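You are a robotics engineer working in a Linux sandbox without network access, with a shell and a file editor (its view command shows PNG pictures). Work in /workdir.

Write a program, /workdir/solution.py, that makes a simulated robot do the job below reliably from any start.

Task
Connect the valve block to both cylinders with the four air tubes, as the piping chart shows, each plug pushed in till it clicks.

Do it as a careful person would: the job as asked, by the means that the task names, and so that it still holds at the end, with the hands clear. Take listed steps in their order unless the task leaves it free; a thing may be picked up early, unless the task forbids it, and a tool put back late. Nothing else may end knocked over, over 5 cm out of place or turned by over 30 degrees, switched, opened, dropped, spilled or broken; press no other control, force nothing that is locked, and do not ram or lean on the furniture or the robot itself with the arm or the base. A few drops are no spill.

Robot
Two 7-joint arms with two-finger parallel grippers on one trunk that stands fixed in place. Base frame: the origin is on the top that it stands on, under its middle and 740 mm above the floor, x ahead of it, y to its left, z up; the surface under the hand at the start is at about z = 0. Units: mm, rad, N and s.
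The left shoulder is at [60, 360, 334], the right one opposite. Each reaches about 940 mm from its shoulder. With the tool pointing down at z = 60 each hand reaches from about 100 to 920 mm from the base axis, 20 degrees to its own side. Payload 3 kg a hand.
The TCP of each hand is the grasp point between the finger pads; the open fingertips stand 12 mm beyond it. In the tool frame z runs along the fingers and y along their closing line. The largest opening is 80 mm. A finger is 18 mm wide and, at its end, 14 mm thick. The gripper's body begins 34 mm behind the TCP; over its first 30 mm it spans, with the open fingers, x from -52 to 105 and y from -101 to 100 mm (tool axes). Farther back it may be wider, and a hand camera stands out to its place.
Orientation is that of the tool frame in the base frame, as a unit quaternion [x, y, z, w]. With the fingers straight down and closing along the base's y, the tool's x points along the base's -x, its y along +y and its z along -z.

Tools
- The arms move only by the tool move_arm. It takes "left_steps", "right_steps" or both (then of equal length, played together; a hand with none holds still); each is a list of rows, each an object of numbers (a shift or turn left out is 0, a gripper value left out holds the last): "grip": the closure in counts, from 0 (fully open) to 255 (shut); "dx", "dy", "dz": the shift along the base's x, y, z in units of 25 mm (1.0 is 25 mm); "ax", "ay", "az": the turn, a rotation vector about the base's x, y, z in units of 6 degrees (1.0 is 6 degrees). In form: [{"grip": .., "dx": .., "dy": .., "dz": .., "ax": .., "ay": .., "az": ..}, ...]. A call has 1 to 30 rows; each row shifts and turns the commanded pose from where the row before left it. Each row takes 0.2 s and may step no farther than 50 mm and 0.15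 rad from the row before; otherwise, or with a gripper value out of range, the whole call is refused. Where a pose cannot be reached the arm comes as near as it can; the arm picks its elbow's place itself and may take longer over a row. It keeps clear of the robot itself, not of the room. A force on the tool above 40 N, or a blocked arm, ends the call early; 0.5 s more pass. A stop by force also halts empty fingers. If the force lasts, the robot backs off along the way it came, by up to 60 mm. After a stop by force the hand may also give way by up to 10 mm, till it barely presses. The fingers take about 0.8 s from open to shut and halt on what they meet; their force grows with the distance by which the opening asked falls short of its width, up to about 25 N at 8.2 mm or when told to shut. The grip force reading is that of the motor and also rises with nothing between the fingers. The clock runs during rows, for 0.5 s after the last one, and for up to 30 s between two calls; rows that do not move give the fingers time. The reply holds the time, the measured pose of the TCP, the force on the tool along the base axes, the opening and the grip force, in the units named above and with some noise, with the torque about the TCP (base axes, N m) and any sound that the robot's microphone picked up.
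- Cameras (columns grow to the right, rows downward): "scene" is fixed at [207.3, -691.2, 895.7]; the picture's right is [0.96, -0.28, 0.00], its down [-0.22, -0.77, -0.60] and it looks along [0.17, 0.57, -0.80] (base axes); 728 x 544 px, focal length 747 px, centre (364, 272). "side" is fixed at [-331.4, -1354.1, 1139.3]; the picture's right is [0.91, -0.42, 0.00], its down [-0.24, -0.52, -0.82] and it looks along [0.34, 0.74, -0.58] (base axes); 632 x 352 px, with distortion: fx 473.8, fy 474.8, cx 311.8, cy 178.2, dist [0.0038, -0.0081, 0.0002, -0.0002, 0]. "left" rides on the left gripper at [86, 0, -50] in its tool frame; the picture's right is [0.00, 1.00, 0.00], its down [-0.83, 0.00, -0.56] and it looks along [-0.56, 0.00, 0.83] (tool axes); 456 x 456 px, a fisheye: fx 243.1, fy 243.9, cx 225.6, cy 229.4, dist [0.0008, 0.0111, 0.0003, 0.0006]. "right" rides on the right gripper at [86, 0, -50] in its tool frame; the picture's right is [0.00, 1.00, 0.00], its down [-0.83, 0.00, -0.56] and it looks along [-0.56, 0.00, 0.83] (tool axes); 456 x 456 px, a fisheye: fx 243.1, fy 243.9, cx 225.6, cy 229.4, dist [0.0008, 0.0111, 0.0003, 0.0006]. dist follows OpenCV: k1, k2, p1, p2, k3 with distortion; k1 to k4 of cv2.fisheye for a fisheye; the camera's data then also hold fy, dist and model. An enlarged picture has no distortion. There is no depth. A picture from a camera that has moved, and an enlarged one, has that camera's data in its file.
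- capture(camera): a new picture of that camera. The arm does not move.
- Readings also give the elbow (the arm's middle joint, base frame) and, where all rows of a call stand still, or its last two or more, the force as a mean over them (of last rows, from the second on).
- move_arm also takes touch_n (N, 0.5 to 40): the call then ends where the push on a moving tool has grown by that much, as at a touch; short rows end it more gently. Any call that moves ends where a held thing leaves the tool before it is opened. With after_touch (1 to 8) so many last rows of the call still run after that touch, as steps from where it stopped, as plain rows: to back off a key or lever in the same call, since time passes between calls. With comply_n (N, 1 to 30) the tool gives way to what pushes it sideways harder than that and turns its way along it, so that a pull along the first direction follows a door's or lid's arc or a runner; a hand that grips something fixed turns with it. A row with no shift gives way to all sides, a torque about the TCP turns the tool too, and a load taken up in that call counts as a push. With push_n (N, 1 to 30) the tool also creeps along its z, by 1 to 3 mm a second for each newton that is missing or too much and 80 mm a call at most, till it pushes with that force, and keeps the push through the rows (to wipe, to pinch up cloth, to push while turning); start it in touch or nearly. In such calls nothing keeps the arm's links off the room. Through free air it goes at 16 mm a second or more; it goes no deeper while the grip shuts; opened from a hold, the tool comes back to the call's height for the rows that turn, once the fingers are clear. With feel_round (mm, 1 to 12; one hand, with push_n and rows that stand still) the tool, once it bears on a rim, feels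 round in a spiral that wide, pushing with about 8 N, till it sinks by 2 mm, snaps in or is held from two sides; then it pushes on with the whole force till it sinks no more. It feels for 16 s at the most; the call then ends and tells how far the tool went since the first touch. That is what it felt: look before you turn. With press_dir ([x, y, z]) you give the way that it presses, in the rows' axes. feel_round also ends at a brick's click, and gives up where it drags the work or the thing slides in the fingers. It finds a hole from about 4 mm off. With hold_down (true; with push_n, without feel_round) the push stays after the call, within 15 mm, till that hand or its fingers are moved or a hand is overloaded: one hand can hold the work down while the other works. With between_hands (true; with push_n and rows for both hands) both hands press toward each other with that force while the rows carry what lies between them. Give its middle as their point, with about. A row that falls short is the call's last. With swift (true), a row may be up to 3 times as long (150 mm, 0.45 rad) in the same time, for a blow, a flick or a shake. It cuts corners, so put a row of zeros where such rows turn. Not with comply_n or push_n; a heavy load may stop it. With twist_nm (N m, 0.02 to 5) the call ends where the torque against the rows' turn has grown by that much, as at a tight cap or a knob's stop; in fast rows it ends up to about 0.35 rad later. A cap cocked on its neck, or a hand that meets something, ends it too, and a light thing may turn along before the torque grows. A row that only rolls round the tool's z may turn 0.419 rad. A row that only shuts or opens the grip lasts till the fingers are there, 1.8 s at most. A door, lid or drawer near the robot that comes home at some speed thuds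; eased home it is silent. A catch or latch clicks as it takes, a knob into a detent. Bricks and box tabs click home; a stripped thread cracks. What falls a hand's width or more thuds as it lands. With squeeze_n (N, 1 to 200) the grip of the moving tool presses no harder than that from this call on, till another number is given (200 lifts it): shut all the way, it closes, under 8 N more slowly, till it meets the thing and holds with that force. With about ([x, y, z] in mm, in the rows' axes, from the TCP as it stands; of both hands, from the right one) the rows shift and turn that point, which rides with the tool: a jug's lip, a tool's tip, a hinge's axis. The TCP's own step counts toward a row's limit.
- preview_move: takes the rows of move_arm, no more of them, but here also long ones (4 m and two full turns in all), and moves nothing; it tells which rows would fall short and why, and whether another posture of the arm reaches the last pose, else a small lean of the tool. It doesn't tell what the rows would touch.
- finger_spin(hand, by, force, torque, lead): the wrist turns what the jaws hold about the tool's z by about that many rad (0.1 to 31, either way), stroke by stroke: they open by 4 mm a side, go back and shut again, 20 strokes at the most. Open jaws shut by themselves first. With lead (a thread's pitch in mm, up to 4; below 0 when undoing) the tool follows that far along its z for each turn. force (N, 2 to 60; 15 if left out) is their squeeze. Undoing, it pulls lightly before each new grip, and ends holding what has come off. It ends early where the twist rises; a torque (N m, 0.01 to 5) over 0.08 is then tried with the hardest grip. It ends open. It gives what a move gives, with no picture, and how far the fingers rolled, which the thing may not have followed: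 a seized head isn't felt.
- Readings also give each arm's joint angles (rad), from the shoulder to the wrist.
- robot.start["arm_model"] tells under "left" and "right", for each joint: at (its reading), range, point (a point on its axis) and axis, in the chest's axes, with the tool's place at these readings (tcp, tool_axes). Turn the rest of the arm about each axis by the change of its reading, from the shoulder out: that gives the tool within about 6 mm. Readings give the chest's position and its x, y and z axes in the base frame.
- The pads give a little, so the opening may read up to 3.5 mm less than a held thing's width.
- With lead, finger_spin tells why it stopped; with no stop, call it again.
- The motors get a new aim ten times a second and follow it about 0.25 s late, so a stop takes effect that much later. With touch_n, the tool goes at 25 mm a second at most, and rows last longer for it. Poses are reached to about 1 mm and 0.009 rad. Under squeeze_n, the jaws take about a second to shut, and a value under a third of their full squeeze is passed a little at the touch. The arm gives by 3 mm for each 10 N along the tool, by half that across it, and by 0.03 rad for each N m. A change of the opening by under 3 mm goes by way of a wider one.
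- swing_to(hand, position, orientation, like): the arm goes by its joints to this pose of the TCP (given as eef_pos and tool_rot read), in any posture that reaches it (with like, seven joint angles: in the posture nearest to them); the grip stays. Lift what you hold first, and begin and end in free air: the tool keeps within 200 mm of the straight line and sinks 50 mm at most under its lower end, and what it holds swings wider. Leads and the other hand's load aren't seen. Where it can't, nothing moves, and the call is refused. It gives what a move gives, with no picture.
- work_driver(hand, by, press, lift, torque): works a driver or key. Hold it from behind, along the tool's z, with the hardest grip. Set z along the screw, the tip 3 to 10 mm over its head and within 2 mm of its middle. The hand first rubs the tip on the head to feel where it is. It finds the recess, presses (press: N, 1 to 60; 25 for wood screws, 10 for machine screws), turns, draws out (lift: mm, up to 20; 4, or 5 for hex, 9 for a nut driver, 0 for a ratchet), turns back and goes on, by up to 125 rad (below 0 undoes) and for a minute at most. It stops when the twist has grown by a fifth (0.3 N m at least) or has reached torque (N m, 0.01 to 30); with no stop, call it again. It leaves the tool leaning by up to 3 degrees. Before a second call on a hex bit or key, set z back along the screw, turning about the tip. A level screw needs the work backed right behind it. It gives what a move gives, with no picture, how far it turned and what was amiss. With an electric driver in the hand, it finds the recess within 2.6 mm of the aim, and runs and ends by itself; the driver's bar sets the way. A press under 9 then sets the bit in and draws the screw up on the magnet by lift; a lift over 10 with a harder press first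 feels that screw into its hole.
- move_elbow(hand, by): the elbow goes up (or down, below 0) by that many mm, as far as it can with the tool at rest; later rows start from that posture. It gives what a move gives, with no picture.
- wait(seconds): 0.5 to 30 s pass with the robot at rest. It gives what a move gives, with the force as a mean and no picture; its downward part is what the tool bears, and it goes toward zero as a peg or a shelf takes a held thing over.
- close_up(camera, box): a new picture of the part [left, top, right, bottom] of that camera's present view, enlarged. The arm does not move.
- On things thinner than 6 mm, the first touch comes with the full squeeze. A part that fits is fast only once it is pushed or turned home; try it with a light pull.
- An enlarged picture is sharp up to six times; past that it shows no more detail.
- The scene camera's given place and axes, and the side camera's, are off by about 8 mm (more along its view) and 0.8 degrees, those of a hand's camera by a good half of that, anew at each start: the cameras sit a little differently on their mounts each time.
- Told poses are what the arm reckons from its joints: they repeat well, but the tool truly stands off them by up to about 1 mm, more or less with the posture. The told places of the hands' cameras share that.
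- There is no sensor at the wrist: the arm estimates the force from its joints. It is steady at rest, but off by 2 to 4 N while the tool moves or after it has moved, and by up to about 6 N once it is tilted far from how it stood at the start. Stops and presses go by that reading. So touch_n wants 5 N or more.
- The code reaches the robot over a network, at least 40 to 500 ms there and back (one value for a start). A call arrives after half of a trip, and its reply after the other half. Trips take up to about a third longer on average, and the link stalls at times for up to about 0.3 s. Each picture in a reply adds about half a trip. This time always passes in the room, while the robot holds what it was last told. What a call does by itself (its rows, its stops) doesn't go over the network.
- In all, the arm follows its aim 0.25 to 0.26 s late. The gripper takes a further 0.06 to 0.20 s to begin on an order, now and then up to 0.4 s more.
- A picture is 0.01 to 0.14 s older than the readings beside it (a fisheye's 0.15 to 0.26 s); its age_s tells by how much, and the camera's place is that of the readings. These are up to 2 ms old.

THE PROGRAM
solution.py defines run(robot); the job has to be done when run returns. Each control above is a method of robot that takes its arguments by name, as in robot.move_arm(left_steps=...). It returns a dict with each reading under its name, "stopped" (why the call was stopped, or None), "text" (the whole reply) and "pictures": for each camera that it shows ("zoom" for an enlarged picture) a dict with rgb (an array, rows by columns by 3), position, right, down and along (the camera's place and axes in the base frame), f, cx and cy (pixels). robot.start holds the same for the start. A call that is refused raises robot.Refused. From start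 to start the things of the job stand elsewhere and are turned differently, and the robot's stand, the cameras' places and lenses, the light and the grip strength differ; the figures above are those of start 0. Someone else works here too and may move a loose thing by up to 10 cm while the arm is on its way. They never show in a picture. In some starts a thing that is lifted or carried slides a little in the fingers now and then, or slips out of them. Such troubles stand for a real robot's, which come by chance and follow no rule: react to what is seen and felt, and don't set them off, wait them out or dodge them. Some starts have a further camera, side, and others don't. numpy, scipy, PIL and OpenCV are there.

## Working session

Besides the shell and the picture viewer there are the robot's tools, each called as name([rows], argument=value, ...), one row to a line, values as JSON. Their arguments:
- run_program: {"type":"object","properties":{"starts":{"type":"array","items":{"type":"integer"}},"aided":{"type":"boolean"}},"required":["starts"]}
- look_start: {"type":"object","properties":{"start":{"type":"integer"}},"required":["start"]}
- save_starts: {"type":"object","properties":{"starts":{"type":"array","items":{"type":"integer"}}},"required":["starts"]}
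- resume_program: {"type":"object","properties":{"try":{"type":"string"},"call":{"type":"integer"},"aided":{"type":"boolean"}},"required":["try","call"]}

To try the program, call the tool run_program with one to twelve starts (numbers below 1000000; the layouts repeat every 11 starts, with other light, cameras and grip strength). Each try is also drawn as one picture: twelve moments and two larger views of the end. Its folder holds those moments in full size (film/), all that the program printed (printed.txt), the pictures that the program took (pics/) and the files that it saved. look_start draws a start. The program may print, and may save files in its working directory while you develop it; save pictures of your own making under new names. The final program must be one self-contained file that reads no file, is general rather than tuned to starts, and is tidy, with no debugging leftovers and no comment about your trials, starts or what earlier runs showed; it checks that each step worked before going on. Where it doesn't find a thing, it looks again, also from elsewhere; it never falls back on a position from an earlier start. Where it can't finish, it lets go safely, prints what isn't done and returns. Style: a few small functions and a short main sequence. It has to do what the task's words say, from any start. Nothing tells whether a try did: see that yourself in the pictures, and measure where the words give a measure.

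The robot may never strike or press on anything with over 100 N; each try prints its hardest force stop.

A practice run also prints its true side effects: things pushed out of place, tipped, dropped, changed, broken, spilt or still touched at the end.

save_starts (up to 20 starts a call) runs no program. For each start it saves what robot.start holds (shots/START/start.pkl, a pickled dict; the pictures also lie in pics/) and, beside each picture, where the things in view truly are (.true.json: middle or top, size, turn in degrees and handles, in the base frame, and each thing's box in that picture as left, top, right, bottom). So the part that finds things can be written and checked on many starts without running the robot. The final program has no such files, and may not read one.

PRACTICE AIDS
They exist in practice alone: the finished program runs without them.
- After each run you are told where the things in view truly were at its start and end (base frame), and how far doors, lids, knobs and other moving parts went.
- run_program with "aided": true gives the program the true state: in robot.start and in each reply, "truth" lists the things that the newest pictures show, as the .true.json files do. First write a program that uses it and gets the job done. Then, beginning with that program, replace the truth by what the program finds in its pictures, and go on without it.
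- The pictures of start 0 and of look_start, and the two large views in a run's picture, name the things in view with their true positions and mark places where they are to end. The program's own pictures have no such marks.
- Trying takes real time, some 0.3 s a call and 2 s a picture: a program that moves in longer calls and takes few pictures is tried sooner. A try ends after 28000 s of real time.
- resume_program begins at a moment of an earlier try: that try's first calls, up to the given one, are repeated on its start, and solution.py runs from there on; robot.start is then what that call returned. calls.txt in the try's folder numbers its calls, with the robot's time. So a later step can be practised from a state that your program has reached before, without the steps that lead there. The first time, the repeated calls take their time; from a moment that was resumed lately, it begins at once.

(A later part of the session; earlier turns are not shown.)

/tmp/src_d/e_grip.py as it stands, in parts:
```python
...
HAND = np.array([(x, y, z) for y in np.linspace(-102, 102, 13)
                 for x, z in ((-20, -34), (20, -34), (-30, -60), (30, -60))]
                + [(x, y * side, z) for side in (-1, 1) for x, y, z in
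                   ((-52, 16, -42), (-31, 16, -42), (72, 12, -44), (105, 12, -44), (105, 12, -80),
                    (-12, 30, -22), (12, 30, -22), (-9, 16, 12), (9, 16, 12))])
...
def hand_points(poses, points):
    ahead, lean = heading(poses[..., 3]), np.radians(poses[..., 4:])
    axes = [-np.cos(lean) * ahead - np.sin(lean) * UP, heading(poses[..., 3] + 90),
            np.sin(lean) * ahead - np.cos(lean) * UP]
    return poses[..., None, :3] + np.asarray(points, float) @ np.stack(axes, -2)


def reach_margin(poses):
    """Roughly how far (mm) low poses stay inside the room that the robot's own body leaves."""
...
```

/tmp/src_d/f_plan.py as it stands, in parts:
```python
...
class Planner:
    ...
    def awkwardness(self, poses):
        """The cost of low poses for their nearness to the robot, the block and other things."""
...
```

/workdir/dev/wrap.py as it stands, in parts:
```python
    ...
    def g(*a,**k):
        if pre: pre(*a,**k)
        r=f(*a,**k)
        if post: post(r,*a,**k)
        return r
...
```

```bash
cd /workdir && cat src/e_grip.py; cat /tmp/a.py; cat ep.sh; cat dev/episode.py
```

```text
# ---------------------------------------------------------------- holds and ways

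PITCH = 20.0            # lean of the fingers on a plug, which keeps the hand off the valves
ON_PLUG = 11.5          # how far ahead of the collar's end a plug is gripped
OPENING = {"plug": 22, "tube": 14}
NEVER = 50.0            # the cost of what can't be done; a move costs about 1
HAND = np.array([(x, y, z) for y in np.linspace(-102, 102, 13)
                 for x, z in ((-20, -34), (20, -34), (-30, -60), (30, -60))]
                + [(x, y * side, z) for side in (-1, 1) for x, y, z in
                   ((-52, 16, -42), (-31, 16, -42), (72, 12, -44), (105, 12, -44), (105, 12, -80),
                    (-12, 30, -22), (12, 30, -22), (-9, 16, 12), (9, 16, 12))])
# The holds that every tube offers: a row for each end, by kind, steps from that end, and pitch.
KIND, STEPS, LEAN = (np.array([column, column]) for column in zip(
    ("plug", 0, PITCH), ("plug", 0, 0),
    *[("tube", i, pitch) for i in range(2, LAST // 2, 2) for pitch in (PITCH, 0)],
    *[(kind, i, -38) for i in (-4, -2, 1, 3, 5, 8, 11, 14) for kind in ("rake", "shove")]))
# The shut fingers rake a tube away from the block, or shove it toward the block.
SLIDING, RAKING = LEAN < 0, KIND == "rake"
AT = np.clip([STEPS[0], LAST - STEPS[1]], 0, LAST)
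OVERHANG = STEPS * TUBE_LENGTH / LAST


def on_table(point, yaw, pitch):
    """The pose(s) over a point at which the fingertips just clear the table."""
    lean = np.radians(np.abs(pitch))
    height = 12 * np.cos(lean) + 9 * np.sin(lean) + 1.3
    return np.stack([point[..., 0], point[..., 1], height, yaw, pitch], -1)


def at_port(block, port, gap, grip):
    """The pose, this far from the face, that lines up a plug which was taken with this grip."""
    return pose(block.port(port) - gap * block.inward + (grip[2] - 7) * UP, block.yaw, grip[4])


def arm_for(poses):
    """The left arm (1) works with the fingers turned to the right, and the right arm (-1) to the left."""
    return np.where(poses[..., 3] < 0, 1, -1)


def hand_points(poses, points):
    ahead, lean = heading(poses[..., 3]), np.radians(poses[..., 4:])
    axes = [-np.cos(lean) * ahead - np.sin(lean) * UP, heading(poses[..., 3] + 90),
            np.sin(lean) * ahead - np.cos(lean) * UP]
    return poses[..., None, :3] + np.asarray(points, float) @ np.stack(axes, -2)


def reach_margin(poses):
    """Roughly how far (mm) low poses stay inside the room that the robot's own body leaves."""
    sides = arm_for(poses)
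    points = hand_points(poses, [(0, y, -70) for y in range(-80, 81, 40)]
                         + [(58, 0, -70), (0, 0, -120), (0, 0, -197)])
    points = points[..., 0] + 1j * points[..., 1] * sides[..., None]
    hand, flange, wrist = points[..., :-2], points[..., -2], points[..., -1]
    return np.min([abs(hand + 11).min(-1) - 86, abs(wrist + 80) - 175,
                   abs(hand - (60 - 360j)).min(-1) - 147, abs(wrist - (60 - 360j)) - 190,
                   abs(flange - (60 + 360j)) - 290], 0)


def offsets(points, yaws, balls):
    """How far each ball lies ahead of each point, and how far to its left."""
    return [way @ balls[:, :3].T - (way * points).sum(1, keepdims=True)
            for way in (heading(yaws), heading(yaws + 90))]


def behind_tube(tube, points, yaws):
    """Where the shut fingers come down beside a tube for strokes through these points of it."""
    (ahead, aside), (height, radius) = offsets(points, yaws, tube.balls), tube.balls[:, 2:4].T
    under_fingers = (abs(ahead) < 45) & (abs(aside) < 14 + radius / 2)
    needed = 0.8 * height + 1.25 * radius + 1.5 - ahead
    return points - (under_fingers * needed).max(1, keepdims=True) * heading(yaws)


def grips_on(tube, block):
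    """The poses of a tube's holds, and which of them exist."""
    points = tube.points[AT]
    toward_end = tube.points[np.maximum(AT - 2, 0)] - tube.points[np.minimum(AT + 2, LAST)]
    yaws = wrap(bearing(toward_end) + [[0], [180]])
    exist, on_plug = np.full(KIND.shape, True), STEPS[0] <= 0
    for k, end in enumerate(tube.ends):
        if end and not end.port:
            beyond = np.where(SLIDING[k], -OVERHANG[k], ON_PLUG)[on_plug]
            points[k, on_plug], yaws[k, on_plug] = end.rear + np.outer(beyond, heading(end.yaw)), end.yaw
        else:
            exist[k] &= ~on_plug & (end is None)
    yaws[SLIDING] = block.yaw + (np.where(points[..., 1] > 0, 1, -1) * np.where(RAKING, 180, 2))[SLIDING]
    points[SLIDING] = behind_tube(tube, points[SLIDING], yaws[SLIDING])
    exist &= block.local(points)[..., 0] < np.select([RAKING, SLIDING], [-13, -115], -15)
    return on_table(points, yaws, LEAN), exist


def finger_room(kind, grips, balls):
    """How far (mm) the fingers stay, at each grip, from each of these balls."""
    plug, tube = kind[:, None] == "plug", kind[:, None] == "tube"
    ahead, aside = offsets(grips[:, :3], grips[:, 3], balls)
    high = balls[:, 2] > 16
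    behind = np.where(plug | tube, -10, 4 - balls[:, 3] * 1.5) - 0.8 * high * grips[:, 4:] - ahead
    front = np.where(plug | tube, 13, 35 * high)
    width = 14 + plug * OPENING["plug"] / 2 + tube * OPENING["tube"] / 2
    room = np.maximum(np.maximum(behind, ahead - front), abs(aside) - width)
    before_plug = np.maximum(np.maximum(behind, ahead - 33), abs(aside) - 4)
    return np.where(plug, np.minimum(room, before_plug), room) - balls[:, 3] - 6 * high


def stroke_ends(start, block):
    """Where a stroke of the shut fingers can end that begins with this pose."""
    ahead, depth = heading(start[3]), block.local(start[:3])[0]
    lengths = {max(35, -(depth + gap) * (ahead @ block.inward)) for gap in (135, 180, 225)}
    return [on_table(start[:3] + length * ahead, start[3], -25) for length in lengths]


def way_to(grip):
    return [pose([max(grip[0], 190), grip[1], 200], *grip[3:]), raised(grip, 130)]


def way_up(low, top, side):
    """The way on which a tube's long tail leaves the table with little sliding. Reversed, it lands."""
    way = [raised(low, 110)]
    for share, height in ((0.05, 0.25), (0.22, 0.44), (0.47, 0.61), (0.73, 0.74), (1, 0.85), (1, 1)):
        p = raised(low + share * (top - low), max(110, height * top[2]))
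        p[0] = max(p[0], np.interp(p[2], [200, 280, 340], [168, 140, 95]))
        p[1] = side * min(side * p[1], np.interp(p[2], [200, 280, 390], [40, 70, 160]))
        if p[2] > 230 and side * p[3] < -45:
            p[1] = side * max(side * p[1], -160 - max(p[0] - 170, 0))
        way.append(p)
    return way


def way_over(grip, tail, far_from, far_to, put):
    """Lift a loose tube till its tail hangs free, and lay it down again from its far plug on."""
    side = arm_for(grip)
    lift = np.clip((grip[:2] + far_from[:2]) / 2, [170, -130], [230, 130])
    behind, aim = 0.3 * tail - 48, far_to.rear + [20 if put[2] > PORT_HEIGHT else -12, 0, 0]
    least = np.degrees(np.arccos(max((aim[0] - 100) / behind, -0.55))) if aim[0] < 100 else 0
    yaw = np.sign(far_to.yaw) * max(abs(far_to.yaw), least)
    land = aim - behind * heading(yaw)
    up = way_up(grip, pose([*lift, tail + 30], *grip[3:]), side)
    down = way_up(put, pose([*land[:2], tail + 30], within_turn(yaw + 180, side), put[4]), side)
    return up + down[-1:] * 4 + down[::-1] + [put]


def way_across(grip, put, height):
    """Carry the free end of a tube that is fast in a port."""
    return [raised(grip, height), pose([max(grip[0], 175), grip[1], height], *grip[3:]),
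            pose([max(put[0], 175), put[1], height], *put[3:]), raised(put, height), put]


# ---------------------------------------------------------------- how tubes will lie

def laid(points, doubt, port=None):
    """A tube along these points, its second end loose or in a port."""
    ends = [End(points[i] * [1, 1, 0] + 7 * UP, bearing(points[i] - points[j]))
            for i, j in ((0, 1), (LAST, LAST - 1))]
    if port:
        ends[1] = End(points[LAST], ends[1].yaw, port=port)
    return Tube(ends, points, doubt=doubt)


def straight(side, near, far):
    """A tube as an arm lays it across the table, with its ends this far ahead of the robot."""
    along = heading(side * np.degrees(np.arccos((far - near) / TUBE_LENGTH)))
    return laid([near, -196 * side, 0] + np.outer(SHARE, along) * TUBE_LENGTH, (3, 18))


def bent(block, port, load):
    """The curve of a tube that is fast in a port, held by its free plug's friction on the table."""
    angles, bend = [0.0], 0.0
    for _ in range(LAST - 1):
        bend += load * np.sin(angles[-1] - np.radians(97)) / LAST
        angles.append(angles[-1] + bend / LAST)
    turns = np.degrees(np.array(angles[::-1]) - angles[-1]) * np.sign(PORTS[port] - PORTS[PARTNER[port]])
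    steps = np.r_[[0 * UP], heading(block.yaw + 180 + turns) * TUBE_LENGTH / LAST]
    return laid((block.collar(port) + steps.cumsum(0))[::-1], (18, 0), port)


def looped(block, port):
    """Roughly the loop that a tube makes from a port to its partner."""
    a, b = block.collar(port), block.collar(PARTNER[port])
    angle = np.pi * SHARE[:, None]
    depth = (186 - 0.29 * np.linalg.norm(b - a)) * np.abs(np.sin(angle)) ** 0.7
    points = (a + b) / 2 + (a - b) / 2 * np.cos(angle) * (1 + 0.4 * np.sin(angle)) - depth * block.inward
    return Tube([End(a, block.yaw, port=port), End(b, block.yaw, port=PARTNER[port])], points)


def swept(tube, start, stop):
    """A tube after a stroke of the shut fingers. If they meet it, it swings about its farther end."""
    way, length = heading(start[3]), np.linalg.norm((stop - start)[:2])
    (ahead,), (aside,) = offsets(start[None, :3], start[None, 3], tube.balls)
    met = (ahead > 0) & (ahead < length + 3) & (abs(aside) < 14 + tube.balls[:, 3])
    if len(tube.ports) == 2 or not met.any():
        return tube
    to_ends = cdist(tube.points[[0, LAST]], tube.balls[met, :3]).min(1)
    end = 0 if tube.ports else to_ends.argmin()
    slid = max(length - ahead[met].min() + np.interp(to_ends[end], [60, 190], [10, -25]), 0)
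    reach = np.linalg.norm(tube.points - tube.points[0 if end else LAST], axis=1)
    return laid(tube.points + np.outer(reach / reach.max(), slid * way), np.roll((8, 2), end), *tube.ports)


LANES = [straight(side, near, far) for side in (1, -1) for far in (80, 105, 130, 195)
         for near in (60, 80, 100, 120, 140, 160, 200)]


import sys; sys.argv=['x','d','TOP=0']
exec(open('dev/episode.py').read())
np.set_printoptions(precision=1)
table,block,T=layout(205%11); st,sb=pickle.load(open('/tmp/st_d_205.pkl','rb'))[1]
pile=tuple((c,Tube([End(r,y,port=p) for r,y,p in E],P)) for c,E,P in st); P=Planner(table,block,sb)
t=pile[1][1]; g,c=P.holds(t); print(block.pose); ex=grips_on(t,block)[1]
for h in zip(*np.nonzero(RAKING)):
    pts=block.local(hand_points(g[h],HAND)); top=table.at('top',hand_points(g[h],HAND))
    print(h[0],STEPS[h],g[h],t.points[AT[h]],ex[h],c[h].round(1),'depth %.1f'%block.local(g[h][:3])[0],'maxdepth',pts[pts[:,2]<83][:,0].max().round(1),(pts[:,2]<top).sum())
#!/bin/bash
# ep.sh TAG 'SETTINGS' seeds...
cd /workdir; T=$1; S=$2; shift 2; rm -rf /tmp/src_$T; cp -r src /tmp/src_$T
printf '%s\n' "$@" | SRC=/tmp/src_$T OMP_NUM_THREADS=1 OPENBLAS_NUM_THREADS=1 xargs -P ${NP:-2} -n 1 python dev/episode.py $T "$S" 2>&1 | tee v/ep_$T.txt
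"""Whole jobs on my own tube model: python dev/episode.py TAG 'SETTINGS' SEED..."""
import pickle,sys,time,glob,os
SRC=os.environ.get('SRC','src')
exec(''.join(open(f).read() for f in sorted(glob.glob(SRC+'/[a-f]*.py'))))
sys.path.insert(0,'dev'); from sim import Sim,N
np.set_printoptions(precision=0,suppress=True,linewidth=160)
ORDER='true'; VERB=0; RANDOM=0; CAP=30; TOP=12; HOLDS=0; DROP=0
tag=sys.argv[1]; exec(sys.argv[2])
def layout(i):
    f='v/lay%d.pkl'%i
    if not os.path.exists(f):
        rd='runs/011_start0' if i==0 else 'runs/012_start%d'%i
        cal=pickle.load(open('dev/cal.pkl','rb')); block=Block(cal[i,'l'][0])
        views=[View(pickle.load(open(rd+'/l_z%d.pkl'%k,'rb'))['pic'],cal[i,'l'][1]) for k in range(3)]
        table=Map(views,block,6,(-60,-500),(350,380))
        T=[(c,t.points) for c in ('blue','black') for t in find_tubes(table,block,c,[])]
        table.eye=None; table.layers={k:table.layers[k].astype(np.float32) for k in ('brass','filled')}; del table.points
        pickle.dump((table.__dict__,block.pose,T),open(f,'wb'))
    d,b,T=pickle.load(open(f,'rb')); table=Map.__new__(Map); table.__dict__=d
    return table,Block(b),T
def observe(S,block,t):
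    ends=[]
    for e in (0,1):
        p,y,_=S.end(t,e); port=S.ports[t][e]
        ends.append(End(block.collar(port),block.yaw,port=port) if port else End(p*[1,1,0]+7*UP,y))
    return Tube(ends,S.points(t).copy())
def above(S,a,b):
    A,B=S.points(a),S.points(b); f=lambda P:np.stack([np.interp(np.linspace(0,N,120),np.arange(N+1),c) for c in P.T],-1)
    A,B=f(A),f(B); D=cdist(A[:,:2],B[:,:2]); i,j=np.unravel_index(D.argmin(),D.shape)
    return 0 if D.min()>4 else np.sign(A[i,2]-B[j,2])
def draw(S,cols,block,move,text):
    im=np.full((210,400,3),(120,165,205),np.uint8); px=lambda P:np.round(np.stack([180-np.asarray(P)[...,1]*.45,170-np.asarray(P)[...,0]*.45],-1)).astype(np.int32)
    cv2.rectangle(im,px([385,block.middle[1]+250]),px([325,block.middle[1]-250]),(170,170,170),-1)
    for c,r in (((0,0),47),((40,360),85),((40,-360),85),((240,block.middle[1]-305),13)): cv2.circle(im,px(c),int(r*.45),(230,230,230),-1)
    segs=[(P[k:k+2,2].mean(),P[k:k+2],t,2) for t in range(4) for P in [S.points(t)] for k in range(N)]
    segs+=[(p[2],np.array([p+3*heading(y),p+36*heading(y)]),t,5) for t in range(4) for e in (0,1) for p,y,_ in [S.end(t,e)]]
    for z,P,t,w in sorted(segs,key=lambda s:s[0]): cv2.polylines(im,[px(P)],False,[(255,120,0),(255,190,90),(0,0,0),(80,60,80)][t],w,cv2.LINE_AA)
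    if move: cv2.circle(im,px(move.grip),5,(0,0,255),1); cv2.circle(im,px(move.way[-1]),4,(0,160,0),1)
    cv2.putText(im,text,(3,205),0,0.45,(0,0,0),1); return im
def episode(seed):
    rng=np.random.default_rng(seed); table,block,T=layout(seed%11); cols=[c for c,_ in T]
    mu=rng.uniform(.4,.8); S=Sim(4,mid=block.middle[1],mu=mu,mut=mu); brass=np.array([240,block.middle[1]-305])
    for t in range(4): S.put(t,[(-900-30*t,-186),(-900-30*t,186)])
    order=list(rng.permutation(4))
    for t in order:
        P=T[t][1]
        while RANDOM:
            c=np.array([rng.uniform(50,305),rng.uniform(-110,95)+block.middle[1]*.5,0]); P=c+np.outer(SHARE-.5,heading(90+rng.normal(0,13)))*372
            Q=laid(P,(0,0)).balls[:,:2]
            if Q[:,0].max()<312 and Q[:,0].min()>0 and cdist(Q,[(0,0)]).min()>52 and cdist(Q,[(40,360),(40,-360)]).min()>100 and cdist(Q,[brass]).min()>30: break
        S.put(t,P,z=22); S.wait(0.5)
    known=list(order) if ORDER=='true' else list(rng.permutation(4))
    setbacks=[]; ims=[]; hist=''; events=[]; t0=time.time(); done=False; cpu=0; states=[]
    for n in range(CAP):
        if ORDER=='true' or (ORDER=='colour' and n==0):
            wins={a:sum(above(S,a,b) for b in range(4) if b!=a and (ORDER=='true' or cols[a]!=cols[b])) for a in range(4)}
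            for _ in range(3):
              for a,b in itertools.combinations(list(known),2):
                if (ORDER=='true' or cols[a]!=cols[b]) and known.index(a)<known.index(b) and above(S,a,b)>0: known.remove(a); known.insert(known.index(b)+1,a)
        if ORDER=='none': known=sorted(rng.permutation(4),key=lambda t:sum(map(bool,S.ports[t])))
        pile=tuple((cols[t],observe(S,block,t)) for t in known)
        if all(len(t.ports)==2 for _,t in pile): done=True; break
        states.append(([(c,[(e.rear,e.yaw,e.port) for e in t.ends],t.points) for c,t in pile],list(setbacks))); pickle.dump(states,open('/tmp/st_%s_%d.pkl'%(tag,seed),'wb'))
        move=None
        for _ in range(6):
            P=Planner(table,block,setbacks); c0=time.process_time(); step=P.search(pile); cpu+=time.process_time()-c0
            if not step: break
            move=P.move(pile,step); after=step.pile[step.place if SLIDING[step.hold] else -1][1]
            if reach_margin(move.grip)>-4: break
            hist+='u'
            setbacks.append((move.grip,NEVER)); move=None
        if not move: events.append('stuck'); break
        t=known[step.place]; tube=pile[step.place][1]
        kind='F' if len(after.ports)==2 else 'S' if move.port else 'k' if move.kind=='rake' else 'v' if move.kind=='shove' else 'b' if tube.ports else 'r'
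        ims.append(draw(S,cols,block,move,'%d %s c%.1f %s %s'%(n,kind,step.cost,move.kind,'-> %d,%d'%(after.ends[0].rear[0],after.ends[1].rear[0]))))
        before=[S.points(k).copy() for k in range(4)]; S.film=[]
        if kind in 'kv':
            S.rake(move.grip,move.way[0])
        else:
            balls=np.concatenate([o.balls for _,o in pile if o is not tube and len(o.ports)<2]+[np.array([[9e3,0,0,0,0]])])
            if finger_room(np.array([move.kind]),move.grip[None],balls).min()<rng.normal(-1,1.5):
                hist+='x'; setbacks.append((move.grip,1.5)); continue
            way=[w.copy() for w in move.way]
            if kind in 'rS':
                off=rng.normal(-12 if kind=='S' else 15 if after.ends[1].rear[0]<180 else 0,15)
                for w,k in zip(way[7:],[1,1,1,1,1,1,.7,.45,.2]): w[0]+=off*k
            S.grab(t,move.grip); known.remove(t); known.append(t)
            if DROP and rng.random()<DROP and hist.count('D')<3:
                cut=rng.integers(1,len(way)); S.go(*way[:cut]); S.release(None); S.wait(1.0); kind='D'; events.append('D%d:%d/%d'%(n,cut,len(way)))
            else:
                S.go(*way[:-1]); S.go(way[-1],step=5)
                if move.port: S.go(at_port(block,move.port,21.5,move.grip),step=3)
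                S.release(move.port)
        hist+=kind; setbacks.append((move.grip,0.7))
        far=max(np.linalg.norm(S.points(k)-before[k],axis=1).max() for k in range(4) if k!=t)
        if far>90 and kind not in 'kv': hist+='!'
        pts=np.array([p for _,ps in S.film for p in ps]).reshape(-1,3); pts=pts[pts[:,2]<45]
        if cdist(pts[:,:2],[brass]).min()<14: events.append('brass@%d'%n)
        if min(S.points(k)[:,0].min() for k in range(4))<-60: events.append('edge@%d'%n)
        if not np.isfinite(S.d.qpos).all() or S.d.qpos[2]>0.9: events.append('nan'); break
    ims.append(draw(S,cols,block,None,'end'))
    while len(ims)%5: ims.append(0*ims[0])
    cv2.imwrite('v/E%s_%d.png'%(tag,seed),np.vstack([np.hstack(ims[j:j+5]) for j in range(0,len(ims),5)]))
    print(tag,seed,'L%d'%(seed%11),'ok' if done else 'FAIL',n,hist,*events[:6],'%.0fs cpu %.0f'%(time.time()-t0,cpu),flush=True)
def show(seed,n):
    table,block,T=layout(seed%11); st,sb=pickle.load(open('/tmp/st_%s_%d.pkl'%(tag,seed),'rb'))[n]
    pile=tuple((c,Tube([End(r,y,port=p) for r,y,p in E],P)) for c,E,P in st); P=Planner(table,block,sb)
    for c,t in pile: print(c,[e.port or (*e.rear[:2].round().astype(int).tolist(),int(e.yaw)) for e in t.ends],'astray'*int(P.astray(t)>0))
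    for s in sorted(P.steps(pile,0),key=lambda s:s.cost)[:TOP]:
        a=s.pile[s.place if SLIDING[s.hold] else -1][1]; g=P.holds(pile[s.place][1])[0][s.hold]
        print('%.1f'%s.cost,s.place,KIND[s.hold],STEPS[s.hold],g,'own %.1f all %.1f m %d'%(P.holds(pile[s.place][1])[1][s.hold],P.costs(pile,s.place)[s.hold],reach_margin(g)),[e.port or e.rear[:2].round().astype(int).tolist() for e in a.ends],P.progress(s.pile)-P.progress(pile))
    for pl in P.due(pile):
        g,own=P.holds(pile[pl][1]); c=P.costs(pile,pl)+NEVER*SLIDING
        for h in np.dstack(np.unravel_index(np.argsort(c,axis=None),c.shape))[0][:HOLDS]:
            h=tuple(h); print('   hold',pl,KIND[h],STEPS[h],g[h],'own %.1f all %.1f m %d'%(own[h],c[h],reach_margin(g[h])))
        for s in sorted(P.carries(pile,pl,P.costs(pile,pl)),key=lambda s:s.cost)[:HOLDS]: print('   carry %.1f'%s.cost,STEPS[s.hold],g[s.hold],[e.port or e.rear[:2].round().astype(int).tolist() for e in s.pile[-1][1].ends],P.progress(s.pile)-P.progress(pile))
    s=P.search(pile); print('best',s and (s.cost,s.place,KIND[s.hold]))
for s in sys.argv[3:]: show(*map(int,s.split(':'))) if ':' in s else episode(int(s))
```

```bash
cd /workdir && cat >> /tmp/a.py <<'EOF'
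    P0=hand_points(g[h],HAND)
    for front,width,height in ((-9, 255, 7), (-2, 262, 83), (1, 62, 109), (22, 62, 132)):
        m=(pts[:,0]>front)&(abs(pts[:,1])<width)&(pts[:,2]<height)
        if m.any(): print('    box',front,height,HAND[m].tolist(),pts[m].round(1).tolist())
    print('    margin',reach_margin(g[h]), 'awk', P.awkwardness(g[h]))
EOF
python /tmp/a.py; ps aux | grep episode | head
```

```text
[324.7 -40.2  45.2   0.2]
0 -4 [ 309.6 -151.1   16.3 -179.8  -38. ] [ 293.9 -118.9    3. ] True 50.0 depth -15.6 maxdepth -1.1 0
    box -2 83 [[9.0, -16.0, 12.0], [9.0, 16.0, 12.0]] [[-1.1, -94.9, 12.2], [-1.1, -126.9, 12.2]]
    margin 54.71062182071256 awk 50.0
0 -2 [ 310.1 -135.    16.3 -179.8  -38. ] [ 293.9 -118.9    3. ] True 50.0 depth -15.1 maxdepth -0.6 0
    box -2 83 [[9.0, -16.0, 12.0], [9.0, 16.0, 12.0]] [[-0.6, -78.8, 12.2], [-0.6, -110.8, 12.2]]
    margin 68.80767503173553 awk 50.0
0 1 [ 309.2 -110.8   16.3 -179.8  -38. ] [ 294.4 -110.9    3. ] True 50.0 depth -15.8 maxdepth -1.3 0
    box -2 83 [[9.0, -16.0, 12.0], [9.0, 16.0, 12.0]] [[-1.3, -54.6, 12.2], [-1.3, -86.6, 12.2]]
    box 1 109 [[72.0, -12.0, -44.0]] [[13.9, -58.6, 95.1]]
    box 22 132 [[105.0, -12.0, -44.0]] [[39.9, -58.6, 115.4]]
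    margin 89.66579235795706 awk 50.0
0 3 [ 303.8  -94.7   16.3 -179.8  -38. ] [295.6 -94.7   3. ] True 50.0 depth -21.2 maxdepth -6.7 0
    box 1 109 [[72.0, -12.0, -44.0]] [[8.5, -42.5, 95.1]]
    box 22 132 [[105.0, -12.0, -44.0]] [[34.5, -42.5, 115.4]]
    margin 101.74748368976134 awk 50.0
0 5 [ 304.9  -78.6   16.3 -179.8  -38. ] [296.7 -78.6   3. ] True 50.0 depth -20.0 maxdepth -5.5 0
    box 1 109 [[72.0, -12.0, -44.0], [72.0, 12.0, -44.0]] [[9.6, -26.3, 95.1], [9.6, -50.3, 95.1]]
    box 22 132 [[105.0, -12.0, -44.0], [105.0, 12.0, -44.0]] [[35.6, -26.3, 115.4], [35.6, -50.3, 115.4]]
    margin 100.21862338483089 awk 50.0
0 8 [ 306.5  -54.4   16.3 -179.8  -38. ] [298.3 -54.4   3. ] True 50.0 depth -18.3 maxdepth -3.8 0
    box 1 109 [[72.0, -12.0, -44.0], [72.0, 12.0, -44.0]] [[11.4, -2.1, 95.1], [11.4, -26.1, 95.1]]
    box 22 132 [[105.0, -12.0, -44.0], [105.0, 12.0, -44.0]] [[37.4, -2.1, 115.4], [37.4, -26.1, 115.4]]
    margin 95.85520301748329 awk 50.0
0 11 [ 308.1  -30.2   16.3 -179.8  -38. ] [299.9 -30.2   3. ] True 50.0 depth -16.6 maxdepth -2.1 0
    box 1 109 [[72.0, -12.0, -44.0], [72.0, 12.0, -44.0]] [[13.0, 22.0, 95.1], [13.0, -2.0, 95.1]]
    box 22 132 [[105.0, -12.0, -44.0], [105.0, 12.0, -44.0]] [[39.0, 22.0, 115.4], [39.0, -2.0, 115.4]]
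    margin 93.56250585449334 awk 50.0
0 14 [ 309.6   -6.    16.3 -179.8  -38. ] [301.4  -6.    3. ] True 50.0 depth -15.0 maxdepth -0.5 0
    box -2 83 [[9.0, -16.0, 12.0], [9.0, 16.0, 12.0]] [[-0.5, 50.2, 12.2], [-0.5, 18.2, 12.2]]
    box 1 109 [[72.0, -12.0, -44.0], [72.0, 12.0, -44.0]] [[14.6, 46.2, 95.1], [14.6, 22.2, 95.1]]
    box 22 132 [[105.0, -12.0, -44.0], [105.0, 12.0, -44.0]] [[40.6, 46.2, 115.4], [40.6, 22.2, 115.4]]
    margin 93.38357669082956 awk 50.0
1 -4 [334.8 284.6  16.3 180.2 -38. ] [315.7 252.3   3. ] False 107.9 depth 11.4 maxdepth 25.9 4
    box -2 83 [[20.0, 68.0, -34.0], [30.0, 68.0, -60.0], [20.0, 85.0, -34.0], [30.0, 85.0, -60.0], [20.0, 102.0, -34.0], [30.0, 102.0, -60.0]] [[6.2, 256.8, 55.2], [-1.9, 256.8, 81.9], [6.2, 239.8, 55.2], [-1.9, 239.8, 81.9], [6.2, 222.8, 55.2], [-1.9, 222.8, 81.9]]
    margin -18.788625079365772 awk 57.91545003174631
1 -2 [334.8 268.5  16.3 180.2 -38. ] [315.7 252.3   3. ] False 104.8 depth 11.4 maxdepth 25.9 2
    box -2 83 [[20.0, 51.0, -34.0], [30.0, 51.0, -60.0], [20.0, 68.0, -34.0], [30.0, 68.0, -60.0], [20.0, 85.0, -34.0], [30.0, 85.0, -60.0], [20.0, 102.0, -34.0], [30.0, 102.0, -60.0]] [[6.2, 257.6, 55.2], [-1.9, 257.6, 81.9], [6.2, 240.6, 55.2], [-1.9, 240.6, 81.9], [6.2, 223.6, 55.2], [-1.9, 223.6, 81.9], [6.2, 206.6, 55.2], [-1.9, 206.6, 81.9]]
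    margin -11.00081300500932 awk 54.80032520200373
1 1 [332.1 244.3  16.3 180.2 -38. ] [315.1 244.2   3. ] False 100.4 depth 8.5 maxdepth 23.0 2
    box -2 83 [[20.0, 34.0, -34.0], [20.0, 51.0, -34.0], [20.0, 68.0, -34.0], [20.0, 85.0, -34.0], [20.0, 102.0, -34.0], [12.0, 30.0, -22.0]] [[3.4, 250.5, 55.2], [3.4, 233.5, 55.2], [3.4, 216.5, 55.2], [3.4, 199.5, 55.2], [3.4, 182.5, 55.2], [4.5, 254.5, 40.8]]
    margin 0.37379662951178716 awk 50.39252406740977
1 3 [322.2 228.2  16.3 180.2 -38. ] [313.9 228.1   3. ] False 100.3 depth -1.4 maxdepth 13.1 0
    box -9 7 [[-9.0, 16.0, 12.0]] [[-1.1, 252.3, 1.1]]
    box -2 83 [[-9.0, 16.0, 12.0], [9.0, 16.0, 12.0]] [[-1.1, 252.3, 1.1], [13.1, 252.3, 12.2]]
    margin 3.3268886336009302 awk 50.333462227327985
1 5 [321.1 212.   16.3 180.2 -38. ] [312.8 212.    3. ] False 100.1 depth -2.6 maxdepth 11.9 0
    box -9 7 [[-9.0, 16.0, 12.0]] [[-2.3, 236.2, 1.1]]
    box -2 83 [[9.0, 16.0, 12.0]] [[11.9, 236.2, 12.2]]
    margin 13.922080392897868 awk 50.12155839214204
1 8 [319.5 187.8  16.3 180.2 -38. ] [311.4 187.8   3. ] False 100.0 depth -4.3 maxdepth 10.2 0
    box -9 7 [[-9.0, -16.0, 12.0], [-9.0, 16.0, 12.0]] [[-4.0, 244.0, 1.1], [-4.0, 212.0, 1.1]]
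    box -2 83 [[9.0, -16.0, 12.0], [9.0, 16.0, 12.0]] [[10.2, 244.0, 12.2], [10.2, 212.0, 12.2]]
    margin 31.197169349061568 awk 50.0
1 11 [318.2 163.6  16.3 180.2 -38. ] [310.1 163.6   3. ] False 100.0 depth -5.7 maxdepth 8.8 0
    box -9 7 [[-9.0, -16.0, 12.0], [-9.0, 16.0, 12.0]] [[-5.4, 219.8, 1.1], [-5.4, 187.8, 1.1]]
    box -2 83 [[9.0, -16.0, 12.0], [9.0, 16.0, 12.0]] [[8.8, 219.8, 12.2], [8.8, 187.8, 12.2]]
    margin 49.8140138821997 awk 50.0
1 14 [317.  139.4  16.3 180.2 -38. ] [308.9 139.3   3. ] False 100.0 depth -7.0 maxdepth 7.5 0
    box -9 7 [[-9.0, -16.0, 12.0], [-9.0, 16.0, 12.0]] [[-6.7, 195.6, 1.1], [-6.7, 163.6, 1.1]]
    box -2 83 [[9.0, -16.0, 12.0], [9.0, 16.0, 12.0]] [[7.5, 195.6, 12.2], [7.5, 163.6, 12.2]]
    margin 69.43840123976406 awk 50.0
agent    10147  0.0  0.0   3528  2388 ?        S    21:56   0:00 xargs -P 2 -n 1 python dev/episode.py d CAP=45; ORDER='colour'; DROP=0.25
agent    10479  0.0  0.0   4320  2656 ?        S    22:19   0:00 grep episode
```

```bash
cd /workdir && cat v/ep_d.txt | tail -9; ls runs | tail -20; cat dev/mkresume.py; cat dev/wrap.py; cat lg.sh
```

```text
d 210 L1 ok 19 krrDrSFS!D!vDvFrSFrSF D3:11/19 D8:17/19 D10:1/5 157s cpu 11
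d 211 L2 ok 18 rrkrSFDvrDrSFDSFSF D6:6/19 D9:12/19 D13:17/19 168s cpu 11
d 212 L3 ok 25 rkrvrvrrvSDbFrDDSFrSFvrSF D10:3/5 D14:4/19 D15:18/19 204s cpu 25
d 213 L4 ok 16 rDrkrSFvSFrSFSDF D1:14/19 D14:4/5 146s cpu 8
d 214 L5 ok 17 krkrSFrSFDSFvDDSF D9:1/19 D13:16/19 D14:13/19 115s cpu 9
d 216 L7 FAIL 1 r stuck 13s cpu 5
d 215 L6 ok 21 rrkrSFvDDkr!SDkFSvrFSF D7:7/19 D8:10/19 D12:3/5 153s cpu 16
d 217 L8 ok 19 krkDrrvkDrSFSFrSFSF D3:4/19 D8:18/19 149s cpu 18
d 218 L9 ok 19 DkrrDDrrSFSFvrSFkSF D0:7/19 D4:3/19 D5:11/19 141s cpu 16
031_start4007
031_start5009
031_start6011
031_start7013
031_start8015
031_start9017
032_start3005
033_start20000
033_start20001
033_start20002
033_start20003
033_start20004
033_start20005
033_start20006
033_start20007
033_start20008
033_start20009
033_start20010
033_start20012
034_start20003
"""python dev/mkresume.py RUN_DIR N : append to solution.py a preset of the job's state as at survey N"""
import pickle,sys,re
rd,n=sys.argv[1],int(sys.argv[2]); cal={}
for l in open('runs/%s/log.txt'%rd):
    m=re.search(r' #(\d+) ([lr]) ',l)
    if m:
        d=pickle.load(open('runs/%s/m%02d.pkl'%(rd,int(m[1])),'rb')); s=1 if m[2]=='l' else -1
        cal[s]=(d['block'].tolist(),d['mount'].tolist())
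        if int(m[1])==n: side,plugged=s,d['plugged']
open('solution.py','a').write('''

def _ready(self):
    _J[0]=self
    for s,(b,m) in %r.items(): self.arms[s].block,self.arms[s].mount=Block(b),np.array(m)
    self.clicked=%r; self.arm=self.arms[%d]; self.arm.to_lookout()
    return True
Job.get_ready=_ready
'''%(cal,set(plugged),side))
# ===== practice-only wrapper =====
import pickle,time,traceback
np.set_printoptions(precision=1,suppress=True,linewidth=200)
_log=open('log.txt','a'); _n=[0]; _J=[None]; _last={}; _t0=time.time()
def log(*a):
    print('%6.1f'%_last.get('t',0),*a,file=_log,flush=True)
def _wrap(cls,name,post=None,pre=None):
    f=globals()[name] if cls is None else getattr(cls,name)
    def g(*a,**k):
        if pre: pre(*a,**k)
        r=f(*a,**k)
        if post: post(r,*a,**k)
        return r
    if cls is None: globals()[name]=g
    else: setattr(cls,name,g)
_mapinit=Map.__init__
def _mi(self,views,*a): _mapinit(self,views,*a); self.views=views; _last['map']=self
Map.__init__=_mi
def _call(r,s,control,**k):
    if r.get('truth') is not None and r.get('pictures'): _last['truth']=r.get('truth')
    if r.get('time_s') is not None: _last['t']=r['time_s']
    if control=='preview_move': _last['preview']=r['text']; return
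    sh=[v for a,v in r.items() if 'out of reach' in a and control=='move_arm']
    if sh: log('        fell short',np.array(r[s.name+'_eef_pos']),sh[0][:90])
    h=r.get('heard'); st=r.get('stopped')
    if k.get('touch_n')==24: p=s.block.local(np.array(r[s.name+'_eef_pos'])); log('     press',h,p,np.array(r[s.name+'_ft_force']),'op',r[s.name+'_opening'],'touch' if st else '')
    elif h or (st and 'as much as was asked' not in st):
        log('       ',control,'heard',h,'stop',st and st[11:100],np.array(r.get(s.name+'_eef_pos',[])),{a:b for a,b in k.items() if 'steps' not in a and control=='move_arm'})
_wrap(Arm,'call',_call)
def _survey(r,arm,clicked,foreseen,aside=0):
    table,plugged,pile=r; plugged==clicked or log('     UNSEEN',clicked-plugged); tubes=[t for _,t in pile]; _n[0]+=1; _last['table'],_last['tubes'],_last['pile']=table,tubes,pile
    cv2.imwrite('m%02d.jpg'%_n[0],draw_map(table.views,table,tubes))
    pickle.dump(dict(pics=[v.picture for v in table.views],mount=arm.mount,block=arm.block.pose,plugged=set(plugged),truth=_last.get('truth'),setbacks=list(_J[0].setbacks),
        pile=[(c,[e and (e.rear,e.yaw,e.port) for e in t.ends],t.points) for c,t in pile]),open('m%02d.pkl'%_n[0],'wb'))
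    log('#%d'%_n[0],arm.name[0],aside or '',' | '.join(c[:3]+' '+' '.join('-' if not e else SHORT(e.port) if e.port else '(%d,%d,%d)'%(*e.rear[:2],e.yaw) for e in t.ends) for c,t in pile))
    if _n[0]>MAXN or time.time()-_t0>4500: raise KeyboardInterrupt
SHORT=lambda p:p if len(p)==2 else p[0]+p.split()[1][0]
_wrap(None,'survey',_survey)
_wrap(Job,'get_ready',pre=lambda s:_J.__setitem__(0,s))
_wrap(None,'locate_block',lambda r,a:log('block',a.name,r and a.block.pose))
def _mv(m,P,pile,s): _last['step']=s
_wrap(Planner,'move',_mv)
def _perf(arm,m):
    s=_last['step']; tb=_last['tubes'][s.place]; after=s.pile[s.place if SLIDING[s.hold] else -1][1]
    kind='FINISH' if len(after.ports)==2 else 'START' if m.port else 'SLIDE' if SLIDING[s.hold] else 'BEND' if tb.ports else 'RELAY'
    log('  ',kind,s.place,'c%.1f'%s.cost,m.kind,STEPS[s.hold],m.grip.round().astype(int).tolist(),m.port and SHORT(m.port) or '','->',*['(%d,%d,%d)'%(*e.rear[:2],e.yaw) for e in after.ends if not e.port])
    t=_last['table']; cv2.imwrite('m%02d.jpg'%_n[0],draw_map(t.views,t,_last['tubes'],[[m.grip[:3]]+[p[:3] for p in m.way],after.points[::3]]))
_wrap(None,'perform',lambda r,a,m:r or log('     FAILED',a.pose(),a.read('opening')),_perf)
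_wrap(None,'slide',lambda r,a,m:np.abs(a.pose()-m.goal).max()<4 or log('     slide short',a.pose()-m.goal,a.read('ft_force'),a.reply['stopped']))
def _aim(r,arm,h):
    m=_last['map']; ex=[]
    if r is not None:
        u,n=heading(r[3]),heading(r[3]+90); w=OPENING[h.kind]/2
        ex=[[r[:3]+a*u+sg*b*n for a,b in ((-6,w),(12,w),(12,w+14),(-6,w+14),(-6,w))] for sg in (1,-1)]
    cv2.imwrite('a%02d.jpg'%_n[0],draw_map(m.views,m,[],ex,2.5))
    pickle.dump(dict(pics=[v.picture for v in m.views],mount=arm.mount,block=arm.block.pose,truth=_last.get('truth'),move=tuple(h)),open('a%02d.pkl'%_n[0],'wb'))
    if r is None or abs(r-h.grip).max()>4: log('     aim',None if r is None else r-h.grip)
_wrap(None,'aim',_aim)
_wrap(None,'lower',lambda r,a,g:r<2.5 or log('     lower short %.1f'%r,g))
def _hand(a,tag):
    if not INHAND: return
    pic=a.view([176,280,276,380]).picture; p=a.pose()
    cv2.imwrite('%s%02d.jpg'%(tag,_n[0]),pic['rgb'][::-1,::-1,::-1])
    T=[t for t in _last.get('truth') or [] if 'tube plug' in t['name']]; rel=None
    if T:
        t=min(T,key=lambda t:np.linalg.norm(np.array(t['centre'])-p[:3])); d=np.array(t['centre'])-p[:3]
        rel=(np.array([d@heading(p[3]),d@heading(p[3]+90),d[2]]),t.get('tilt'),round(t['centre'][2]))
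    pickle.dump(dict(pic=pic,mount=a.mount,pose=p,rel=rel,block=a.block.pose),open('%s%02d.pkl'%(tag,_n[0]),'wb'))
    rel is None or (abs(rel[0][1])<1.5 and abs(rel[1] or 0)<3) or log('     inhand',rel)
_wrap(None,'take',lambda r,a,m:r is None and log('     take failed op',a.read('opening'),'z %.1f'%a.pose()[2]))
_wrap(None,'carry',lambda r,a,k,w:r or log('     carry failed op',a.read('opening'),a.pose()))
_wrap(None,'push_home',None,lambda a,p,g:_hand(a,'p'))
_wrap(None,'press_anew',lambda r,a,p,g,gap:r or log('     nothing to regrip',p,gap))
_wrap(Arm,'can_reach',lambda r,s,*p:r or log('     unreachable',s.name,len(p),p[2].round(),p[-1].round(),_last['preview'][:150].replace('\n',' ')))
_main=run
def run(robot):
    try: _main(robot)
    except KeyboardInterrupt: log('CAP')
    except Exception:
        log(traceback.format_exc()); raise
    log('END plugged',len(_J[0].filled),'real %.0f cpu %.0f'%(time.time()-_t0,time.process_time()))
#!/bin/bash
# lg.sh RUN start... : compact log (no survey lines)
R=$1; shift
for s in "$@"; do echo "== $s"; grep -v " #[0-9]" runs/${R}_start$s/log.txt | grep -v "inhand\| block \|regrip.*True" | sed 's/  */ /g; s/\[ /[/g; s/, /,/g; s/^ *\([0-9]*\)\.[0-9]/\1/; s/stopped in row//; s/the force on the tool changed.*/touch/; s/hand would fall short://' | cut -c1-${W:-140}; done
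```

```bash
cd /workdir && awk '$0 ~ /./' runs/033_start20012/calls.txt | head -5; grep -n "" runs/033_start20012/printed.txt | tail -70 | cut -c1-220
```

```text
1 3.6 s move_arm
2 5.9 s move_arm
3 9.3 s move_arm
4 12.0 s swing_to
5 12.9 s move_arm
1:All four tubes are connected.
```

```bash
cd /workdir && cut -c1-230 runs/033_start20012/log.txt | tail -40; grep -c "fell short" runs/03[13]_*/log.txt | grep -v ":0"; grep -h "fell short" runs/03[13]_*/log.txt | cut -c1-170
```

```text
 689.5         fell short [ 265.8 -118.4  189.2] row 4 (row 4: joint 6 at its end (1 is at the shoulder); short by 11.0 mm and 0.0 rad)
 690.3         fell short [ 265.7 -118.2  189.1] row 1 (row 1: joint 6 at its end (1 is at the shoulder); short by 37.0 mm and 0.122 rad)
 694.0 #15 r  blu (37,-213,-98) (86,152,88) | bla (108,-169,-97) (140,195,85) | blu (159,213,73) (76,-145,-100) | bla SI 1B
 709.4    START 2 c5.6 plug 0 [74, -157, 16, -100, 20] SO -> (196,24,66)
 749.6      press None [ -21.1 -124.6   52.8] [-14.9   1.5  -0.6] op 14.4 
 756.8      press snap [ -43.1 -125.3   55.6] [-20.8   3.2   4.9] op 4.6 
 768.4 #16 l  blu (85,152,88) (35,-213,-98) | bla (105,-169,-96) (139,194,87) | bla 1B SI | blu (189,7,73) SO
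 783.7    FINISH 3 c0.0 plug 0 [193, 18, 16, 74, 20] 1A ->
 815.0      press snap [-18.1  59.9  53.3] [-0.9  0.   1. ] op 14.4 touch
 822.1      press None [-51.   60.6  52.6] [-12.7   0.4   3.9] op 4.9 touch
 826.8         fell short [265.1 -79.3 116.1] row 2 (row 2: joint 1 at its end (1 is at the shoulder); short by 14.0 mm and 0.0 rad)
 827.6         fell short [265.1 -79.2 116.1] row 1 (row 1: joint 1 at its end (1 is at the shoulder); short by 28.0 mm and 0.0 rad)
 828.3         fell short [265.7 -78.4 117.1] row 1 (row 1: joint 1 at its end (1 is at the shoulder); short by 37.0 mm and 0.105 rad)
 832.0 #17 r  blu (39,-212,-97) (85,152,88) | bla (139,194,87) (109,-169,-96) | bla SI 1B | blu SO 1A
 845.5    START 1 c0.2 plug 0 [108, -181, 16, -97, 20] 2B -> (155,87,79)
 862.6         move_arm heard None stop row 17 (left hand): the held thing left the tool; the commanded pose is now the measured  [ 168.1 -142.   191.9] {}
 862.6      carry failed op 0.0 [ 168.1 -142.   191.9  -96.9   20.1]
 862.6      FAILED [ 168.1 -142.   191.9  -96.9   20.1] 0.0
 872.0 #18 l  blu (84,152,87) (34,-216,-98) | bla SI 1B | blu 1A SO | bla (176,-176,-88) (144,197,93)
 887.4    START 3 c0.9 plug 0 [143, 209, 16, 94, 20] CI -> (86,-210,-98)
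 926.8      press snap [-19.7 195.7  53.4] [-0.1  0.6  0.6] op 14.4 touch
 933.9      press None [-52.3 196.9  53.7] [-11.    2.7   0.7] op 4.9 touch
 945.5 #19 r  blu (37,-212,-97) (85,152,87) | bla SI 1B | blu SO 1A | bla (77,-185,-108) CI
 959.5    FINISH 3 c0.4 plug 0 [74, -196, 16, -108, 20] 2B ->
 968.2      aim [-0.4 -1.5  0.   4.1  0. ]
 990.2      press snap [-20.6 -60.2  54.1] [-15.2   3.3  -1.2] op 14.1 
 997.3      press None [-43.6 -61.4  54.7] [-18.9   3.2   1.3] op 4.9 
1006.0 #20 l  blu (84,152,88) (36,-213,-98) | bla SI 1B | blu SO 1A | bla 2B CI
1006.0    RELAY 0 c1.9 tube 12 [55, -120, 13, -107, 0]  -> (80,-196,-90) (80,176,90)
1017.8         swing_to heard None stop  [  55.7 -120.4  130.8] {}
1055.3 #21 l  bla 1B SI | blu 1A SO | bla CI 2B | blu (77,-195,-94) (87,175,90)
1055.3    START 3 c0.0 plug 0 [77, -207, 16, -94, 20] 2A -> (138,124,83)
1102.7      press snap [-18.5 -20.6  53.3] [-11.9  -0.7  -1.7] op 14.4 
1110.6      press None [-47.7 -21.3  54.8] [-9.3  1.5  1.7] op 4.9 touch
1122.5 #22 l  bla SI 1B | blu SO 1A | bla 2B CI | blu (118,109,92) 2A
1135.6    FINISH 3 c0.0 plug 0 [118, 121, 16, 92, 20] CO ->
1166.0      press snap [-17.1 123.7  54.6] [-11.6  -0.8   1.9] op 12.9 
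1173.9      press None [-48.7 124.5  54.9] [-7.9  2.   1.9] op 4.9 touch
1183.7 #23 r  bla 1B SI | blu 1A SO | bla 2B CI | blu CO 2A
1192.9 END plugged 8 real 2114 cpu 190
runs/031_start10019/log.txt:1
runs/031_start123456/log.txt:3
runs/031_start4007/log.txt:17
runs/031_start7013/log.txt:1
runs/031_start9017/log.txt:1
runs/033_start20001/log.txt:4
runs/033_start20004/log.txt:4
runs/033_start20007/log.txt:1
runs/033_start20009/log.txt:1
runs/033_start20012/log.txt:5
 236.0         fell short [ 57.7 207.2 117.7] row 3 (row 3: the arm would meet the robot's body; short by 7.0 mm and 0.0 rad)
 831.2         fell short [ 295.8 -119.8  200.3] row 1 (row 1: joint 6 at its end (1 is at the shoulder); short by 37.0 mm and 0.122 rad)
1132.2         fell short [295.9 -80.8 191.1] row 4 (row 4: joint 6 at its end (1 is at the shoulder); short by 9.0 mm and 0.0 rad)
1133.1         fell short [294.9 -79.5 193.2] row 1 (row 1: joint 6 at its end (1 is at the shoulder); short by 32.0 mm and 0.122 rad)
 739.5         fell short [ 295.6 -117.5  202.2] row 1 (row 1: joint 6 at its end (1 is at the shoulder); short by 35.0 mm and 0.105 rad)
1170.8         fell short [213.1 -44.  265. ] row 18 (row 18: joint 5, 6 at its end (1 is at the shoulder); short by 15.0 mm and 0.0 rad
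1171.8         fell short [213.4 -45.6 266.2] row 1 (row 1: joint 5, 6 at its end (1 is at the shoulder); short by 15.0 mm and 0.0 rad)
1172.9         fell short [213.9 -47.6 268.2] row 1 (row 1: joint 5, 6 at its end (1 is at the shoulder); short by 14.0 mm and 0.0 rad)
1173.9         fell short [213.8 -49.  270. ] row 1 (row 1: joint 5, 6 at its end (1 is at the shoulder); short by 15.0 mm and 0.0 rad)
1175.0         fell short [212.7 -50.6 271.4] row 1 (row 1: joint 5, 6 at its end (1 is at the shoulder); short by 15.0 mm and 0.017 rad
1176.0         fell short [211.4 -50.4 273.3] row 1 (row 1: joint 5, 6 at its end (1 is at the shoulder); short by 15.0 mm and 0.017 rad
1177.0         fell short [210.1 -51.5 274.3] row 1 (row 1: joint 5, 6 at its end (1 is at the shoulder); short by 15.0 mm and 0.017 rad
1178.1         fell short [209.  -51.9 276. ] row 1 (row 1: joint 5, 6 at its end (1 is at the shoulder); short by 15.0 mm and 0.017 rad
1179.1         fell short [208.5 -52.4 277.6] row 1 (row 1: joint 5, 6 at its end (1 is at the shoulder); short by 15.0 mm and 0.017 rad
1180.1         fell short [206.4 -52.6 278.9] row 1 (row 1: joint 5, 6 at its end (1 is at the shoulder); short by 15.0 mm and 0.035 rad
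1181.2         fell short [204.2 -51.6 280.2] row 1 (row 1: joint 5, 6 at its end (1 is at the shoulder); short by 12.0 mm and 0.035 rad
1182.6         fell short [191.9  -9.2 276.9] row 3 (row 3: joint 5, 6 at its end (1 is at the shoulder); short by 9.0 mm and 0.017 rad)
1194.2         fell short [201.6 206.1 163.3] row 5 (row 5: joint 5, 6 at its end (1 is at the shoulder); short by 36.0 mm and 0.017 rad
1195.3         fell short [201.3 202.  165.8] row 1 (row 1: joint 5, 6 at its end (1 is at the shoulder); short by 19.0 mm and 0.122 rad
1399.7         fell short [298.  -78.  142.5] row 3 (row 3: joint 1 at its end (1 is at the shoulder); short by 22.0 mm and 0.0 rad)
1400.8         fell short [298.2 -76.7 143.4] row 1 (row 1: joint 1 at its end (1 is at the shoulder); short by 35.0 mm and 0.087 rad)
 390.3         fell short [ 297.8 -116.7  200.5] row 1 (row 1: joint 6 at its end (1 is at the shoulder); short by 36.0 mm and 0.105 rad)
 411.8         fell short [192.9  31.2 219. ] row 2 (row 2: joint 5, 6 at its end (1 is at the shoulder); short by 5.0 mm and 0.07 rad)
 805.6         fell short [ 265.6 -118.3  201.9] row 1 (row 1: joint 6 at its end (1 is at the shoulder); short by 33.0 mm and 0.105 rad)
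1187.9         fell short [266.9 -79.5 117. ] row 2 (row 2: joint 1 at its end (1 is at the shoulder); short by 13.0 mm and 0.0 rad)
1188.9         fell short [267.  -79.3 117.1] row 1 (row 1: joint 1 at its end (1 is at the shoulder); short by 27.0 mm and 0.0 rad)
1189.8         fell short [267.5 -78.6 117.2] row 1 (row 1: joint 1 at its end (1 is at the shoulder); short by 37.0 mm and 0.105 rad)
 475.2         fell short [ 265.1 -118.8  202. ] row 1 (row 1: joint 6 at its end (1 is at the shoulder); short by 33.0 mm and 0.105 rad)
 707.1         fell short [267.  -80.4 116.8] row 2 (row 2: joint 1 at its end (1 is at the shoulder); short by 13.0 mm and 0.0 rad)
 708.4         fell short [267.  -80.3 116.9] row 1 (row 1: joint 1 at its end (1 is at the shoulder); short by 27.0 mm and 0.0 rad)
 709.6         fell short [267.7 -79.5 117.9] row 1 (row 1: joint 1 at its end (1 is at the shoulder); short by 37.0 mm and 0.105 rad)
 255.2         fell short [ 57.2 206.8 105.9] row 3 (row 3: the arm would meet the robot's body; short by 25.0 mm and 0.0 rad)
 274.4         fell short [ 80.4 179.  116.3] row 3 (row 3: the arm would meet the robot's body; short by 14.0 mm and 0.0 rad)
 689.5         fell short [ 265.8 -118.4  189.2] row 4 (row 4: joint 6 at its end (1 is at the shoulder); short by 11.0 mm and 0.0 rad)
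 690.3         fell short [ 265.7 -118.2  189.1] row 1 (row 1: joint 6 at its end (1 is at the shoulder); short by 37.0 mm and 0.122 rad)
 826.8         fell short [265.1 -79.3 116.1] row 2 (row 2: joint 1 at its end (1 is at the shoulder); short by 14.0 mm and 0.0 rad)
 827.6         fell short [265.1 -79.2 116.1] row 1 (row 1: joint 1 at its end (1 is at the shoulder); short by 28.0 mm and 0.0 rad)
 828.3         fell short [265.7 -78.4 117.1] row 1 (row 1: joint 1 at its end (1 is at the shoulder); short by 37.0 mm and 0.105 rad)
```

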